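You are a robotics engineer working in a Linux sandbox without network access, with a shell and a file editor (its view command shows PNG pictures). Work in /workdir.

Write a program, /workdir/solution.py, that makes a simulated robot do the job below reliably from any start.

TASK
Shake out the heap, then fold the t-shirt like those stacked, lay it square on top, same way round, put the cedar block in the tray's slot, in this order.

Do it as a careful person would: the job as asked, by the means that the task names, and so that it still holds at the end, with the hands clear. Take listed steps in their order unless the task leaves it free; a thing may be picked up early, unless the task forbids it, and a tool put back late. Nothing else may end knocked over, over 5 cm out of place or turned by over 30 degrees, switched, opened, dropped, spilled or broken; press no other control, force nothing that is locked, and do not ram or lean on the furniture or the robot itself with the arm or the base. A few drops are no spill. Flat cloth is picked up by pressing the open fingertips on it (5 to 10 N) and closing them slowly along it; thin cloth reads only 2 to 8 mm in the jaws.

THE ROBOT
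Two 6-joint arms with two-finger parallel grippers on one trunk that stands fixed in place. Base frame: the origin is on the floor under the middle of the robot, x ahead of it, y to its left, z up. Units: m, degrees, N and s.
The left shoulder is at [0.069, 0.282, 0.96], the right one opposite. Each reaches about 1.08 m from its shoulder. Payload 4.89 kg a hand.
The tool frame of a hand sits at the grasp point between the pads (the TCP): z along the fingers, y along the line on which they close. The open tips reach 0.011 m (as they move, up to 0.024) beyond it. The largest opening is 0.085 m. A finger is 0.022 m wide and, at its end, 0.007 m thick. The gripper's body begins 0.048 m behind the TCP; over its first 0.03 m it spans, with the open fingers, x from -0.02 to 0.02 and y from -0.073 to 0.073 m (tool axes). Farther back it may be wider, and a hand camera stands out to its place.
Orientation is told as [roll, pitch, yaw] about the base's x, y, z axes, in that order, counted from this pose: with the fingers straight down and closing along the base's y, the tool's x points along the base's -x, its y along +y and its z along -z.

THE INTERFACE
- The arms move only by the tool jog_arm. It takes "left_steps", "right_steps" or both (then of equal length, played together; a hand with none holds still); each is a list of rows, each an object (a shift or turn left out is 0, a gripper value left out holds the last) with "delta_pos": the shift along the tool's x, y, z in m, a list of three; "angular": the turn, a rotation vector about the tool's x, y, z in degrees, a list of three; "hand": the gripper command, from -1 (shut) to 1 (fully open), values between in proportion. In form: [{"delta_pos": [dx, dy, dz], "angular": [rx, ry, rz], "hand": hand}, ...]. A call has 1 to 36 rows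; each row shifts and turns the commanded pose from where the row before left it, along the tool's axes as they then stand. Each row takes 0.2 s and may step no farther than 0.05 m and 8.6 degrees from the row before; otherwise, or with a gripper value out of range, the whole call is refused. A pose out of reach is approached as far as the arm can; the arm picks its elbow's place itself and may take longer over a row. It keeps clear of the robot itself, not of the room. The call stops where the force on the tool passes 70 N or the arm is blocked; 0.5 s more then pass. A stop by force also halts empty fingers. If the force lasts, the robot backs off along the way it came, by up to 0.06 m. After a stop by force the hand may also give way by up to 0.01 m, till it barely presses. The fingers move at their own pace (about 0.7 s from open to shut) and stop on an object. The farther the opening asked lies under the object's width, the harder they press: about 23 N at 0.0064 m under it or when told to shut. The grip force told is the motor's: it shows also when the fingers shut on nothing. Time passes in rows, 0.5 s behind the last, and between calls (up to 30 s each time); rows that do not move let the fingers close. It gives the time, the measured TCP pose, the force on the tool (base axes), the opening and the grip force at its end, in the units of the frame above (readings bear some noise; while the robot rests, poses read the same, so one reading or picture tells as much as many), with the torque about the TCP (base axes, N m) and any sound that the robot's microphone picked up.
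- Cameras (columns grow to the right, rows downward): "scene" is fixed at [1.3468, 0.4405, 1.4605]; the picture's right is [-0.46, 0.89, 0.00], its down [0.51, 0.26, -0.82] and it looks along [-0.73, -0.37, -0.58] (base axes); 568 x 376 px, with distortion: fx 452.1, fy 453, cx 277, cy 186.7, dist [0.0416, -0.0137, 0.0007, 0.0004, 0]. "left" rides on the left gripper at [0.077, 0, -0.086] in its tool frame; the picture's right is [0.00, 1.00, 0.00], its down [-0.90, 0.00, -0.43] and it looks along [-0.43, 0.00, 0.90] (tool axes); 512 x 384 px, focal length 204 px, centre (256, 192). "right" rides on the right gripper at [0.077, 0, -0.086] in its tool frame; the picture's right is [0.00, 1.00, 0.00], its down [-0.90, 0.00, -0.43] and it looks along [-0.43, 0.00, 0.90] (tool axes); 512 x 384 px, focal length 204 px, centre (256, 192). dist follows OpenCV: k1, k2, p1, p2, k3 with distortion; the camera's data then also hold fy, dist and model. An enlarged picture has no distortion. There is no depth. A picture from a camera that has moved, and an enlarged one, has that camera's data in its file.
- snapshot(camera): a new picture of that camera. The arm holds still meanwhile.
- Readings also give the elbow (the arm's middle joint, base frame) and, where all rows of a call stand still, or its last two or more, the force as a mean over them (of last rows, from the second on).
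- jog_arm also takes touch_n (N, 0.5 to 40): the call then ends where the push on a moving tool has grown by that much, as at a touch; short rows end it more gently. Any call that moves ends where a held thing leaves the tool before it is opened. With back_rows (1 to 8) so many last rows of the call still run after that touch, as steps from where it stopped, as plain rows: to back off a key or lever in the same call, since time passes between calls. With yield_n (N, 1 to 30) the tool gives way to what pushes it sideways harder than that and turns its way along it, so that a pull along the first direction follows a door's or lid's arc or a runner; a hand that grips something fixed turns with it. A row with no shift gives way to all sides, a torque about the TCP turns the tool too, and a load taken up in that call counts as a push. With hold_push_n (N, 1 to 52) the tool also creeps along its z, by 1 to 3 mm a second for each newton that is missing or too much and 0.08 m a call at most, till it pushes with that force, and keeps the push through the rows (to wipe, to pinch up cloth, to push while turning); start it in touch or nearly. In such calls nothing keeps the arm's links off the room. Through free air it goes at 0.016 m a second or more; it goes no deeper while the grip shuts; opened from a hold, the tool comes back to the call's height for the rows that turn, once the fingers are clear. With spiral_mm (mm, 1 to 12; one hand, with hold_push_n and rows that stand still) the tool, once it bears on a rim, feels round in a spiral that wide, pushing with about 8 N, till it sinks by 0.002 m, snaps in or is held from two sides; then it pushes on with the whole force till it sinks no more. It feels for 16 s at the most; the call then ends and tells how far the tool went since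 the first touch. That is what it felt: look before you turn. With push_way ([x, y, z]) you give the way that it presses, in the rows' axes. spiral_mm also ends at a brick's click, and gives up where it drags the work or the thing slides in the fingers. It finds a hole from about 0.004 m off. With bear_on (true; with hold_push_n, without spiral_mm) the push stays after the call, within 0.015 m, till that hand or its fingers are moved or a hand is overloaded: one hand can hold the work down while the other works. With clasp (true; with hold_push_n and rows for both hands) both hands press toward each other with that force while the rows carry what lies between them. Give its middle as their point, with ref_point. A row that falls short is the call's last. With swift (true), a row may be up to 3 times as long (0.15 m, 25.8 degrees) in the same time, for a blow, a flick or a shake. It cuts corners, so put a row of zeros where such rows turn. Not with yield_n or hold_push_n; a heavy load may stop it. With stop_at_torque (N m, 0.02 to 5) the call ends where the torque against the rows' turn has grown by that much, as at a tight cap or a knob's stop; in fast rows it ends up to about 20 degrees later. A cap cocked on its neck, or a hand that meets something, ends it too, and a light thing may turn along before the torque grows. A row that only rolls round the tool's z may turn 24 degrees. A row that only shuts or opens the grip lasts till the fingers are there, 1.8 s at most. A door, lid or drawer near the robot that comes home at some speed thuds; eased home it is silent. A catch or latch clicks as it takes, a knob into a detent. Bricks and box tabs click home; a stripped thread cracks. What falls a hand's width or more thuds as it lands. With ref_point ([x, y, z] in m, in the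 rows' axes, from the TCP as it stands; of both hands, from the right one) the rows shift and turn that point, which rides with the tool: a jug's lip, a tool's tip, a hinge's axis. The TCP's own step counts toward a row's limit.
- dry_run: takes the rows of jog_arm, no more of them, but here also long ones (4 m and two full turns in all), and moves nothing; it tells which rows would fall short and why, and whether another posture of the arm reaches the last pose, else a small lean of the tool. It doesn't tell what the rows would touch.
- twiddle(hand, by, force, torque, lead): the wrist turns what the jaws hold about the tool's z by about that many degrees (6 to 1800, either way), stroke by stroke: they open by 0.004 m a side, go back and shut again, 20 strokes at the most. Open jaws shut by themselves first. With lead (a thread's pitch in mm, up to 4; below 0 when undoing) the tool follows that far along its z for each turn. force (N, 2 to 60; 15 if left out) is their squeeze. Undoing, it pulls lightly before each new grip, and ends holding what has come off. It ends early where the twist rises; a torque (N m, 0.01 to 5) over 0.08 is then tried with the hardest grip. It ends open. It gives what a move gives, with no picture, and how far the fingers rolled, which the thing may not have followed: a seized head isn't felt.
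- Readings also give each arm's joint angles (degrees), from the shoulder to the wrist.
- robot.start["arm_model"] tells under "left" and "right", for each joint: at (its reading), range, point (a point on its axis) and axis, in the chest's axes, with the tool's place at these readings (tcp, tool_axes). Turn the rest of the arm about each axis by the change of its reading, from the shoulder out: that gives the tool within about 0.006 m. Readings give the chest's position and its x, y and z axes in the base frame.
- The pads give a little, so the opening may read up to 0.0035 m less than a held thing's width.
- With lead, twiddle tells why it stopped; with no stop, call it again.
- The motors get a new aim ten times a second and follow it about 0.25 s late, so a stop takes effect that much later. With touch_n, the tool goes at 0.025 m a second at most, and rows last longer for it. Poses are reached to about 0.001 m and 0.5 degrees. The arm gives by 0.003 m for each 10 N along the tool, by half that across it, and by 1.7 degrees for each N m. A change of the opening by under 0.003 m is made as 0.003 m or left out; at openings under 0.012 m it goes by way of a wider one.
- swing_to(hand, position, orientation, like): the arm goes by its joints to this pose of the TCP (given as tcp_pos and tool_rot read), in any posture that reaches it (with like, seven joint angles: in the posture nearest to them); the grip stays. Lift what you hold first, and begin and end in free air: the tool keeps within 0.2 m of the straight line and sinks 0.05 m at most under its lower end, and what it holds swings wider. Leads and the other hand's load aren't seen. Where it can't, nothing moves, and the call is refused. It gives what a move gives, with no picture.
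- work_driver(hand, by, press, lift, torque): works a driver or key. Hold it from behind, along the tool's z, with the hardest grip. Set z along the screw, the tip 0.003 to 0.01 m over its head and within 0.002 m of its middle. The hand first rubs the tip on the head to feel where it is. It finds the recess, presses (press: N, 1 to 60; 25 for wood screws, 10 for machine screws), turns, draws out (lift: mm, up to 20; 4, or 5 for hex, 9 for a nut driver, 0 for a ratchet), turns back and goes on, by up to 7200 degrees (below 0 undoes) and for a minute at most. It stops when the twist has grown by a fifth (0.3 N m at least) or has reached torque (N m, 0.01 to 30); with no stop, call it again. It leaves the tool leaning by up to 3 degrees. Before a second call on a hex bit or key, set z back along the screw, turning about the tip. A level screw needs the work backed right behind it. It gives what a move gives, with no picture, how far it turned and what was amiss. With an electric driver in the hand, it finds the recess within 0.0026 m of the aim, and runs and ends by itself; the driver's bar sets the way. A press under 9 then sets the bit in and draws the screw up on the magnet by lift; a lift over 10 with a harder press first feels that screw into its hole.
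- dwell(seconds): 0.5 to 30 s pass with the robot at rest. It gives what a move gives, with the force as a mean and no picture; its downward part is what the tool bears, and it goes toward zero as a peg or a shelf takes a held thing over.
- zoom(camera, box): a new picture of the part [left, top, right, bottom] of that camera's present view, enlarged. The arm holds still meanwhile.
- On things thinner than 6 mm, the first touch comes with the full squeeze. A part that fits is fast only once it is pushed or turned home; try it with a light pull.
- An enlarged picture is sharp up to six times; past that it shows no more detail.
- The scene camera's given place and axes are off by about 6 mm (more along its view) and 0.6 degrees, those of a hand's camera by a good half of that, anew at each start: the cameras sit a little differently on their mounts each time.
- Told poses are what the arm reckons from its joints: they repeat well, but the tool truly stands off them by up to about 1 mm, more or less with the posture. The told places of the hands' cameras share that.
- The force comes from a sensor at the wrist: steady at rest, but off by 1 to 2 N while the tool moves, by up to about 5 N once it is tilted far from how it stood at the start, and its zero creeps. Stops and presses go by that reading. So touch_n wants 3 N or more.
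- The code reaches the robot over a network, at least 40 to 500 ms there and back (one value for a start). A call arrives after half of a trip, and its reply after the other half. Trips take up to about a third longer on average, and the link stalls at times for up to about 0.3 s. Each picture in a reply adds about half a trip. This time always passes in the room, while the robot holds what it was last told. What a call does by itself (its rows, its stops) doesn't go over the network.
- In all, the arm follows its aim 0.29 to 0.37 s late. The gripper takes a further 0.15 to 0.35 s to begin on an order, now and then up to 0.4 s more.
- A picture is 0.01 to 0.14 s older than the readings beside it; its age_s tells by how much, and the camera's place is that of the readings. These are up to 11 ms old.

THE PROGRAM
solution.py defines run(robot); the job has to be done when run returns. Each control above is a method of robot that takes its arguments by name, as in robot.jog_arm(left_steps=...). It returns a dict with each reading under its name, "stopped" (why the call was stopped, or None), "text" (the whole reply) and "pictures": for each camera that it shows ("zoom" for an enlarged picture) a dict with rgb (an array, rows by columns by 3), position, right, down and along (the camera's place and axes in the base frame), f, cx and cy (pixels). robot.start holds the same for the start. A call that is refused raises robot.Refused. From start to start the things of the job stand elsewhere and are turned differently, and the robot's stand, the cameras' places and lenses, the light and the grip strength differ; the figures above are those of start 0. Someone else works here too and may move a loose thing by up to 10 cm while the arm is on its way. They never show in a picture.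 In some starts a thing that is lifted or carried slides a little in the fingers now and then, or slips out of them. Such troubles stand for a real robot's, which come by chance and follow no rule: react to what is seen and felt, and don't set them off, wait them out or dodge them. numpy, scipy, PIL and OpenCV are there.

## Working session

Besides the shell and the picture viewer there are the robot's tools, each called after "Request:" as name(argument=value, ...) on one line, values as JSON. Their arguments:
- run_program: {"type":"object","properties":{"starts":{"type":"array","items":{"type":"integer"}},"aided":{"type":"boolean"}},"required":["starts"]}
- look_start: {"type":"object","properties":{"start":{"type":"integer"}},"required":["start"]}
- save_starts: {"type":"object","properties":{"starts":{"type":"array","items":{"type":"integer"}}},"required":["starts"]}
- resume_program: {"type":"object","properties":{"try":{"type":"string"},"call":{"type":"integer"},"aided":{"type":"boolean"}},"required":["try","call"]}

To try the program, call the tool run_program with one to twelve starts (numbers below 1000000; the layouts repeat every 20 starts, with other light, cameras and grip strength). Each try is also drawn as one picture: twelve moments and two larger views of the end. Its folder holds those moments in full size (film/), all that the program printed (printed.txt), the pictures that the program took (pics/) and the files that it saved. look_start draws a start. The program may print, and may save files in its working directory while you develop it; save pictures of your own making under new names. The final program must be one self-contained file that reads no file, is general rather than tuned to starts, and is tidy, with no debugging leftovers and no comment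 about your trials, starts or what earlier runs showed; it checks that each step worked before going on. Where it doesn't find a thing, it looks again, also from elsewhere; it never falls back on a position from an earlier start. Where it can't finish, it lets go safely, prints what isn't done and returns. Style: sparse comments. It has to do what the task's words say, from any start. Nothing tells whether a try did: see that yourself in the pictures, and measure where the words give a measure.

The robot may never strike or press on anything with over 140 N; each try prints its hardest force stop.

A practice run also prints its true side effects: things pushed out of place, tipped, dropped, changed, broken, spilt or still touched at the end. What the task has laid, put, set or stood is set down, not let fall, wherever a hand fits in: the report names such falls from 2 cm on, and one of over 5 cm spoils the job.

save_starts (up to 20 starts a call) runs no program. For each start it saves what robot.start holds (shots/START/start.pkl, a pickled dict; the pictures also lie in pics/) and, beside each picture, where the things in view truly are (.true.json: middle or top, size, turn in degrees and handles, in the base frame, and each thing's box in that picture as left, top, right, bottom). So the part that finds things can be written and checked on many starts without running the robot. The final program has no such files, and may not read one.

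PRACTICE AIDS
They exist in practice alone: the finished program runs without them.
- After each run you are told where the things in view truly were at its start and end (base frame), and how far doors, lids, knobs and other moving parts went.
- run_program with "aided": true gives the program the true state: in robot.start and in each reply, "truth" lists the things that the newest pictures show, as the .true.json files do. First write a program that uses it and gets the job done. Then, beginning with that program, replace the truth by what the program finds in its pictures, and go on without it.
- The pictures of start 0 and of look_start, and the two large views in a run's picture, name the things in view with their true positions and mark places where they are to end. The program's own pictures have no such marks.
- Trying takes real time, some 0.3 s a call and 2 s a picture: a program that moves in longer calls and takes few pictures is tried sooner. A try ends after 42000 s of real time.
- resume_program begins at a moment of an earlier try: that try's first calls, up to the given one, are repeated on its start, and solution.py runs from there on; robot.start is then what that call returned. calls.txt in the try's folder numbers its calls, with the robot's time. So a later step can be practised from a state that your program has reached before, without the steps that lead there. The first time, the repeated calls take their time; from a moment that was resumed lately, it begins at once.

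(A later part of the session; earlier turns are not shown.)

```bash
cd /workdir; ls; ls dev runs; wc -l dev/*.py; cat dev/core.py
```

```text
dev
pics
runs
shots
solution.py
start0
dev:
a.png
b.png
build.sh
core.py
devlog.py
e1.py
e2.py
e3.py
e4.py
e5.py
fake.py
harness.py
job.py
lib.py
lib0.py
mont.py
see.py
t10.py
t3.py
t4.py
t5.py
t6.py
t7.py
t8.py
t9.py
tools.py

runs:
002_start1
003_start0
004_start0
004_start1
004_start10
004_start11
004_start2
004_start3
004_start4
004_start5
004_start6
004_start7
004_start8
004_start9
005_start0
005_start1
005_start2
005_start3
005_start7
005_start8
006_start0
006_start1
006_start2
007_start0
007_start1
007_start2
  163 dev/core.py
   48 dev/devlog.py
   20 dev/e1.py
    8 dev/e2.py
   85 dev/e3.py
   49 dev/e4.py
   34 dev/e5.py
   67 dev/fake.py
   23 dev/harness.py
  546 dev/job.py
   15 dev/lib.py
   62 dev/lib0.py
   18 dev/mont.py
  272 dev/see.py
   23 dev/t10.py
   14 dev/t3.py
   10 dev/t4.py
   11 dev/t5.py
   19 dev/t6.py
   10 dev/t7.py
   18 dev/t8.py
   20 dev/t9.py
   54 dev/tools.py
 1589 total
import math

import cv2
import numpy as np
from scipy import ndimage, optimize
from scipy.spatial.transform import Rotation

HANDS = ('left', 'right')
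SIDE = {'left': 1.0, 'right': -1.0}
OTHER = {'left': 'right', 'right': 'left'}
DOWN = np.diag([-1.0, 1.0, -1.0])
MAX_GAP = 0.085
UP = np.array([0.0, 0.0, 1.0])
SLOT, WALL = np.array([0.228, 0.068]), 0.006
BLOCK = np.array([0.07, 0.032, 0.02])
SHOULDER = np.array([0.035, 0.11])


def vec(*v):
    return np.array(v, float)


def unit(v):
    v = np.asarray(v, float)
    return v / (np.linalg.norm(v) + 1e-12)


def at(xy, z):
    return vec(xy[0], xy[1], z)


def axes(turn):
    """Columns: the x and y axes of a frame on the table that is turned by so many degrees."""
    c, s = math.cos(math.radians(turn)), math.sin(math.radians(turn))
    return np.array([[c, -s], [s, c]])


def heading(v):
    return math.degrees(math.atan2(v[1], v[0]))


def rpy(roll=0.0, pitch=0.0, yaw=0.0):
    return Rotation.from_euler('xyz', [roll, pitch, yaw], degrees=True).as_matrix() @ DOWN


def aim(yaw=0.0, lean=0.0, roll=0.0):
    """Fingers leaning from straight down towards the heading yaw; roll tips them along their closing line."""
    return rpy(roll, -lean, yaw)


def tip_length(gap):
    """How far the fingertips stand beyond the TCP at this opening."""
    return math.sqrt(0.0575 ** 2 - (gap / 2 - 0.0055) ** 2) - 0.033


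def clip_pose(hand, tilt, lean):
    """Jaws closing along x like a clip on an edge; the hand leans outwards and its fingers tilt ahead."""
    return Rotation.from_euler('y', -tilt, degrees=True).as_matrix() @ aim(-90 * SIDE[hand], lean)


def reaches(hand, position, R):
    """Whether the arm gets to this pose with some bend left in its elbow."""
    wrist = position - 0.242 * R[:, 2] - vec(0.06, 0.42 * SIDE[hand], 0.96)
    ahead = math.sqrt(wrist[0] ** 2 + wrist[1] ** 2 - 0.127 ** 2)
    swing = math.atan2(wrist[1], wrist[0]) + SIDE[hand] * math.atan2(0.127, ahead)
    forward = vec(math.cos(swing), math.sin(swing), 0)
    link = 0.1 * unit(np.cross(R[:, 2], np.cross(vec(0, 0, 1), forward)))
    return math.hypot(ahead - link @ forward, wrist[2] - link[2]) < 0.806


def turn_between(a, b):
    return Rotation.from_matrix(a.T @ b).as_rotvec(degrees=True)


class Path:
    """Rows of poses and openings for both hands, played in as few calls as possible."""

    def __init__(self, bot, swift=False):
        self.bot, self.swift = bot, swift
        self.start = {h: (bot.pos(h), bot.rot(h), None) for h in HANDS}
        self.rows = []
        self.used = set()

    def end(self, hand):
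        return (self.rows[-1] if self.rows else self.start)[hand]

    def to(self, goals, speed=0.24, gaps=None, rows=1, ease=False):
        """Straight move; goals maps a hand to (position, rotation), either of which may be None."""
        gaps = gaps or {}
        step = min(speed * 0.2, 0.145 if self.swift else 0.049)
        turn = min(25.0 if self.swift else 8.4, max(8.4, step * 170))
        peak = 1.5 if ease else 1.0
        legs = {}
        for h in HANDS:
            p, R, _ = self.end(h)
            q, Q = goals.get(h, (None, None))
            shift = np.zeros(3) if q is None else q - p
            w = np.zeros(3) if Q is None else turn_between(R, Q)
            legs[h] = (p, R, shift, w)
            rows = max(rows, math.ceil(peak * np.linalg.norm(shift) / step - 1e-6),
                       math.ceil(peak * np.linalg.norm(w) / turn - 1e-6))
        self.used |= set(goals) | set(gaps)
        for i in range(1, rows + 1):
            t = i / rows
            t = t * t * (3 - 2 * t) if ease else t
            self.rows.append({h: (p + t * shift, R @ Rotation.from_rotvec(t * w, degrees=True).as_matrix(), gaps.get(h))
                              for h, (p, R, shift, w) in legs.items()})
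        return self

    def by(self, shifts, **kw):
        return self.to({h: (self.end(h)[0] + d, None) for h, d in shifts.items()}, **kw)

    def wait(self, rows, gaps=None):
        return self.to({}, rows=rows, gaps=gaps)

    def play(self, **options):
        if self.swift:
            options['swift'] = True
        last = self.start
        for i in range(0, len(self.rows), 36):
            steps = {h: [] for h in self.used or HANDS}
            for row in self.rows[i:i + 36]:
                for h in steps:
                    (p, R, _), (q, Q, gap) = last[h], row[h]
                    step = {'delta_pos': (R.T @ (q - p)).tolist(), 'angular': turn_between(R, Q).tolist()}
                    if gap is not None:
                        step['hand'] = float(np.clip(2 * gap / MAX_GAP - 1, -1, 1))
                    steps[h].append(step)
                last = row
            reply = self.bot.call('jog_arm', **{h + '_steps': s for h, s in steps.items()}, **options)
            if reply['stopped']:
                return False
        return all(np.linalg.norm(self.bot.pos(h) - last[h][0]) < 0.015 for h in self.used)


class Bot:
    def __init__(self, robot):
        self.robot = robot
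        self.state = robot.start

    def call(self, name, **args):
        reply = getattr(self.robot, name)(**args)
        if 'left_tcp_pos' in reply:
            self.state = reply
        return reply

    def pos(self, hand):
        return np.array(self.state[hand + '_tcp_pos'], float)

    def rot(self, hand):
        return rpy(*self.state[hand + '_tool_rot'])

    def gap(self, hand):
        return self.state[hand + '_finger_gap']

    def force(self, hand):
        return np.array(self.state[hand + '_force'], float)

    def picture(self, camera):
        return self.call('snapshot', camera=camera)['pictures'][camera]

    def path(self, swift=False):
        return Path(self, swift)
```

```bash
cd /workdir; cat dev/see.py
```

```text
class Plan:
    """A picture redrawn from above on a level plane; rows run along x, columns along y."""

    def __init__(self, pic, z, low=(0.4, -0.6), high=(1.12, 0.85), res=0.002):
        self.low, self.res, self.eye = vec(*low), res, vec(*pic['position'])
        self.xy = np.stack(np.meshgrid(*(np.arange(a, b, res) for a, b in zip(low, high)), indexing='ij'), -1)
        rays = np.dstack([self.xy, np.full(self.xy.shape[:2], z)]) - self.eye
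        depth = np.maximum(rays @ vec(*pic['along']), 1e-3)
        u = pic['cx'] - 0.5 + pic['f'] * (rays @ vec(*pic['right'])) / depth
        v = pic['cy'] - 0.5 + pic['f'] * (rays @ vec(*pic['down'])) / depth
        rgb = pic['rgb'].astype(np.float32)
        logs = np.log(cv2.remap(rgb, u.astype(np.float32), v.astype(np.float32), cv2.INTER_LINEAR,
                                borderMode=cv2.BORDER_REPLICATE) + 4)
        self.seen = (u > 0) & (v > 0) & (u < rgb.shape[1] - 1) & (v < rgb.shape[0] - 1)
        self.light = logs[..., 1]
        hue = cv2.GaussianBlur(logs[..., ::2] - logs[..., 1:2], (0, 0), 0.8)
        bright = self.seen & (self.light >= np.median(self.light[self.seen]))
        self.tint = hue - np.median(hue[bright], axis=0)
        self.seen &= self.light > np.median(self.light[bright]) - 1.1

    def read(self, image, points):
        cells = np.moveaxis((np.asarray(points) - self.low) / self.res, -1, 0)
        return ndimage.map_coordinates(image, cells, order=1, mode='nearest')

    def share(self, tint):
        """How much of this tint each cell has: 0 on the bare table, 1 on the thing."""
        return self.tint @ tint / (tint @ tint)

    def like(self, tint):
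        share = self.share(tint)
        stray = np.linalg.norm(self.tint - share[..., None] * tint, axis=-1)
        return (share > 0.5) & (stray < 0.1 + 0.3 * share * np.linalg.norm(tint))

    def patches(self, mask, least):
        mask = ndimage.binary_fill_holes(ndimage.binary_opening(mask, iterations=2))
        labels, count = ndimage.label(mask)
        sizes = np.bincount(labels.ravel())[1:] * self.res ** 2
        return [Patch(self, labels == k + 1) for k in np.argsort(-sizes) if sizes[k] >= least]


class Patch:
    """One connected region of a plan."""

    def __init__(self, plan, mask):
        self.plan, self.mask = plan, mask
        self.points = plan.xy[mask]
        self.area = len(self.points) * plan.res ** 2
        self.middle = self.points.mean(0)
        self.tint = np.median(plan.tint[mask], axis=0)
        rim = max(cv2.findContours(mask.astype(np.uint8), cv2.RETR_EXTERNAL, cv2.CHAIN_APPROX_NONE)[0], key=len)
        self.rim = plan.low + rim[:, 0, ::-1] * plan.res
        self._field = None

    def outside(self, points):
        """Signed distance from the outline, negative within."""
        if self._field is None:
            self._field = signed_distance(self.mask) * self.plan.res
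        return lookup(self._field, (points - self.plan.low) / self.plan.res)

    def box(self):
        """Middle, size and turn of the rectangle that fits best; the turn lies within 45 degrees of x."""
        def fit(turn):
            low, high = np.percentile(self.rim @ axes(turn), [8, 92], axis=0)
            local = self.rim @ axes(turn)
            return np.minimum(np.abs(np.maximum(low - local, local - high).max(1)), 0.008).mean(), low, high

        turn = min(np.arange(-45, 45, 0.5), key=lambda t: fit(t)[0])
        _, low, high = fit(turn)
        return axes(turn) @ (low + high) / 2, high - low + self.plan.res, turn

    def extent(self, frame):
        """Lowest and highest coordinates of the patch in this frame."""
        return np.percentile(self.points @ frame, [0.3, 99.7], axis=0)

    def edge(self, point, out, span=0.04):
        """The outermost point of the patch on the line through this point, or None."""
        line = point + np.arange(-span, span, 0.001)[:, None] * out
        within = np.flatnonzero(self.outside(line) < 0)
        return line[within[-1]] if len(within) else None

    def ends(self):
        hull = cv2.convexHull(self.rim.astype(np.float32))[:, 0].astype(float)
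        spans = np.linalg.norm(hull[:, None] - hull[None], axis=-1)
        return [hull[k] for k in np.unravel_index(spans.argmax(), spans.shape)]

    def inward(self, tip, depth):
        """A point that lies so far inside a tip of the outline."""
        near = self.points[np.linalg.norm(self.points - tip, axis=1) < 0.04]
        return tip + depth * unit(near.mean(0) - tip)


def signed_distance(mask):
    return np.where(mask, 0.5 - ndimage.distance_transform_edt(mask), ndimage.distance_transform_edt(~mask) - 0.5)


def lookup(field, cells):
    i = np.clip(cells[..., 0] + 0.5, 0, field.shape[0] - 1).astype(int)
    j = np.clip(cells[..., 1] + 0.5, 0, field.shape[1] - 1).astype(int)
    return field[i, j]


def level_height(pics, low, high, heights):
    """The height at which two views of a region agree best."""
    def agreement(z):
        plans = [Plan(p, z, low, high, 0.004) for p in pics]
        seen = plans[0].seen & plans[1].seen
        a, b = ((cv2.GaussianBlur(p.light, (0, 0), 1) - cv2.GaussianBlur(p.light, (0, 0), 4))[seen] for p in plans)
        a, b = np.clip(a, -0.04, 0.04), np.clip(b, -0.04, 0.04)
        return a @ b / (np.linalg.norm(a) * np.linalg.norm(b) + 1e-9)

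    return max(heights, key=agreement)


class Tee:
    """The flat shirt's outline in its own frame: down from the top of the collar, and across."""
    LENGTH, HALF = 0.385, 0.141
    SIDE_LINE = np.array([(0.02, 0), (0.015, 0.028), (0, 0.047), (0.041, 0.122), (0.107, 0.227), (0.178, 0.171),
                          (0.162, HALF), (LENGTH, HALF), (LENGTH, 0)])
    OUTLINE = np.vstack([SIDE_LINE, SIDE_LINE[-2:0:-1] * (1, -1)])
    MIDDLE = vec(0.19, 0)
    CORNER, RES = vec(-0.2, -0.4), 0.002

    def __init__(self):
        mask = np.zeros((400, 400), np.uint8)
        cv2.fillPoly(mask, [np.round((self.OUTLINE - self.CORNER)[:, ::-1] / self.RES * 16).astype(np.int32)], 1, shift=4)
        self.field = signed_distance(mask > 0) * self.RES + self.RES / 2
        legs = zip(self.OUTLINE, np.roll(self.OUTLINE, -1, 0))
        self.rim = np.vstack([np.linspace(a, b, 1 + int(np.linalg.norm(b - a) / 0.03), endpoint=False) for a, b in legs])
        self.weight = np.where(np.abs(self.rim[:, 1]) > self.HALF + 0.005, 0.3, 1.0)

    def outside(self, local):
        return lookup(self.field, (local - self.CORNER) / self.RES)

    def misfit(self, patch, rim, guesses):
        """guesses: rows of middle x, y, turn, and a fold line as its normal's angle and its offset from the patch's middle."""
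        x, y, turn, angle, offset = (guesses[:, k, None] for k in range(5))
        c, s = np.cos(turn), np.sin(turn)
        normal = np.stack([np.cos(angle), np.sin(angle)], -1)

        def beyond(p):
            return ((p - patch.middle) * normal).sum(-1) - offset

        def local(p):
            dx, dy = p[..., 0] - x, p[..., 1] - y
            return np.stack([c * dx + s * dy, c * dy - s * dx], -1) + self.MIDDLE

        past = beyond(rim[None])
        mirrored = rim - 2 * (past[..., None] - 0.005) * normal
        seen = np.maximum(np.minimum(self.outside(local(rim[None])), self.outside(local(mirrored))), past)
        u, v = (self.rim - self.MIDDLE).T
        own = np.stack([x + c * u - s * v, y + s * u + c * v], -1)
        past = beyond(own)
        own = own - (np.maximum(past, 0) + np.maximum(past - 0.01, 0))[..., None] * normal
        return (np.minimum(np.abs(seen), 0.025).mean(1)
                + np.clip(patch.outside(own), 0, 0.025) @ self.weight / self.weight.sum())

    def fit(self, patch):
        """The best way to explain a patch as this shirt, flat or folded once."""
        rng = np.random.default_rng(0)
        coarse, fine = (patch.rim[np.linspace(0, len(patch.rim) - 1, n).astype(int)] for n in (40, 120))
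        hull = cv2.approxPolyDP(cv2.convexHull(patch.rim.astype(np.float32)), 0.012, True)[:, 0]
        folds = [(0.0, 1.0)]
        for a, b in zip(hull, np.roll(hull, -1, 0)):
            if np.linalg.norm(b - a) > 0.16:
                normal = unit([b[1] - a[1], a[0] - b[0]])
                normal *= np.sign((a - patch.middle) @ normal)
                folds.append((math.atan2(normal[1], normal[0]), (a - patch.middle) @ normal))
        steps = np.arange(-0.12, 0.121, 0.02)
        grid = np.stack(np.meshgrid(steps, steps, np.radians(np.arange(0, 360, 10))), -1).reshape(-1, 3) + at(patch.middle, 0)
        results = []
        for fold in folds:
            guesses = np.hstack([grid, np.tile(fold, (len(grid), 1))])
            costs = self.misfit(patch, coarse, guesses)
            for _ in range(3):
                best, spread = guesses[costs.argmin()], vec(0.012, 0.012, 0.08, 0.04, 0.008)
                costs[np.cos(guesses[:, 2] - best[2]) > 0.9] = 1
                for _ in range(10):
                    tries = best + spread * rng.standard_normal((80, 5))
                    best = tries[np.argsort(self.misfit(patch, fine, tries))[:8]].mean(0)
                    spread = spread * 0.72
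                cost = self.misfit(patch, fine, best[None])[0]
                results.append((cost + (0.0008 if fold[1] < 1 else 0), cost, best))
        _, cost, best = min(results, key=lambda r: r[0])
        return Lie(self, patch, best, cost)


class Lie:
    """How the shirt lies: its frame on the table and the one fold that it may have."""

    def __init__(self, tee, patch, guess, misfit):
        self.tee, self.patch, self.misfit = tee, patch, misfit
        self.frame = axes(math.degrees(guess[2]))
        self.origin = guess[:2] - self.frame @ tee.MIDDLE
        self.normal = vec(math.cos(guess[3]), math.sin(guess[3]))
        self.offset = guess[4] + patch.middle @ self.normal
        self.flat = self.past(self.origin + tee.OUTLINE @ self.frame.T).max() < 0.02

    def past(self, points):
        return points @ self.normal - self.offset

    def mirror(self, points):
        return points - 2 * (self.past(points)[..., None] - 0.005) * self.normal

    def place(self, own):
        """Where points of the shirt's own frame lie."""
        points = self.origin + np.asarray(own) @ self.frame.T
        return np.where(self.past(points)[..., None] > 0.005, self.mirror(points), points)

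    def own(self, points):
        return (points - self.origin) @ self.frame

    def free(self, own):
        """Whether this point of the outline lies where it should, with no other part over or under it."""
        point = self.place(own)
        twin = max(self.tee.outside(self.own(p)) for p in (point, self.mirror(point)))
        return twin > 0.012 and self.past(point) < -0.03 and abs(self.patch.outside(point)) < 0.016

    def front_up(self, tint):
        """True if the chest print shows, False if the chest lies open without it, else None."""
        chest = np.array([(u, v) for u in np.arange(0.08, 0.2, 0.004) for v in np.arange(-0.05, 0.05, 0.004)])
        points = self.place(chest)
        unfolded = np.abs(np.linalg.norm(points - self.place((0, 0)), axis=1) - np.linalg.norm(chest, axis=1)) < 0.004
        usable = unfolded & (self.patch.outside(points) < -0.006)
        printed = self.patch.plan.read(self.patch.plan.share(tint), points) < 0.45
        if (usable & printed).sum() > 15:
            return True
        twin = np.maximum(self.tee.outside(self.own(points)), self.tee.outside(self.own(self.mirror(points))))
        return False if (usable & (twin > 0.01)).mean() > 0.7 else None


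def table_edge(plan, y_range):
    """Where along x the floor gives way to the table."""
    columns = (plan.xy[0, :, 1] > y_range[0]) & (plan.xy[0, :, 1] < y_range[1])
    cues = np.dstack([plan.light, 2 * plan.tint])[:, columns]
    steps = np.linalg.norm(np.median(cues[6:] - cues[:-6], axis=1), axis=-1)
    rows = plan.xy[3:-3, 0, 0]
    return rows[np.argmax(ndimage.gaussian_filter1d(steps, 1.5) * (rows < 0.72))]


def find_slot(plan, middle, turn, sideways):
    """The walled slot at one of these offsets beside a point: its middle, its turn and how clearly it shows."""
    half = SLOT / 2 + WALL / 2
    along, across = np.linspace(-0.9, 0.9, 25) * half[0], np.linspace(-0.7, 0.7, 6) * half[1]
    sides = [(np.c_[along, np.full(25, s * half[1])], vec(0, s), 1.0) for s in (1, -1)]
    sides += [(np.c_[np.full(6, s * half[0]), across], vec(s, 0), 0.5) for s in (1, -1)]

    def contrast(centres, angle):
        frame, total = axes(angle), 0
        for line, out, weight in sides:
            top, inner, outer = (plan.read(plan.light, centres[:, None] + (line + d * out) @ frame.T) for d in (0, -0.006, 0.006))
            total = total + weight * np.clip(2 * top - inner - outer, -0.3, 0.4).mean(1)
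        return total / 3

    offsets = np.array([(u, v) for u in np.arange(-0.03, 0.031, 0.003) for v in sideways])
    centres = middle + offsets @ axes(turn).T
    scores = {angle: contrast(centres, angle) for angle in turn + np.arange(-7, 7.1, 1)}
    angle = max(scores, key=lambda a: scores[a].max())
    return centres[scores[angle].argmax()], angle, scores[angle].max()


def find_block(plan):
    """Middle and heading of the small red-brown block, or None."""
    mask = (plan.tint[..., 0] > 0.18) & (np.abs(plan.tint[..., 1]) < 0.2) & plan.seen
    found = []
    for patch in plan.patches(mask, 0.0012):
        middle, size, turn = patch.box()
        error = np.abs(np.sort(size)[::-1] - BLOCK[:2]).sum()
        if error < 0.03 and patch.area > 0.75 * size.prod():
            found.append((error, middle, turn + (90 if size[1] > size[0] else 0)))
    return min(found, key=lambda f: f[0])[1:] if found else None
```

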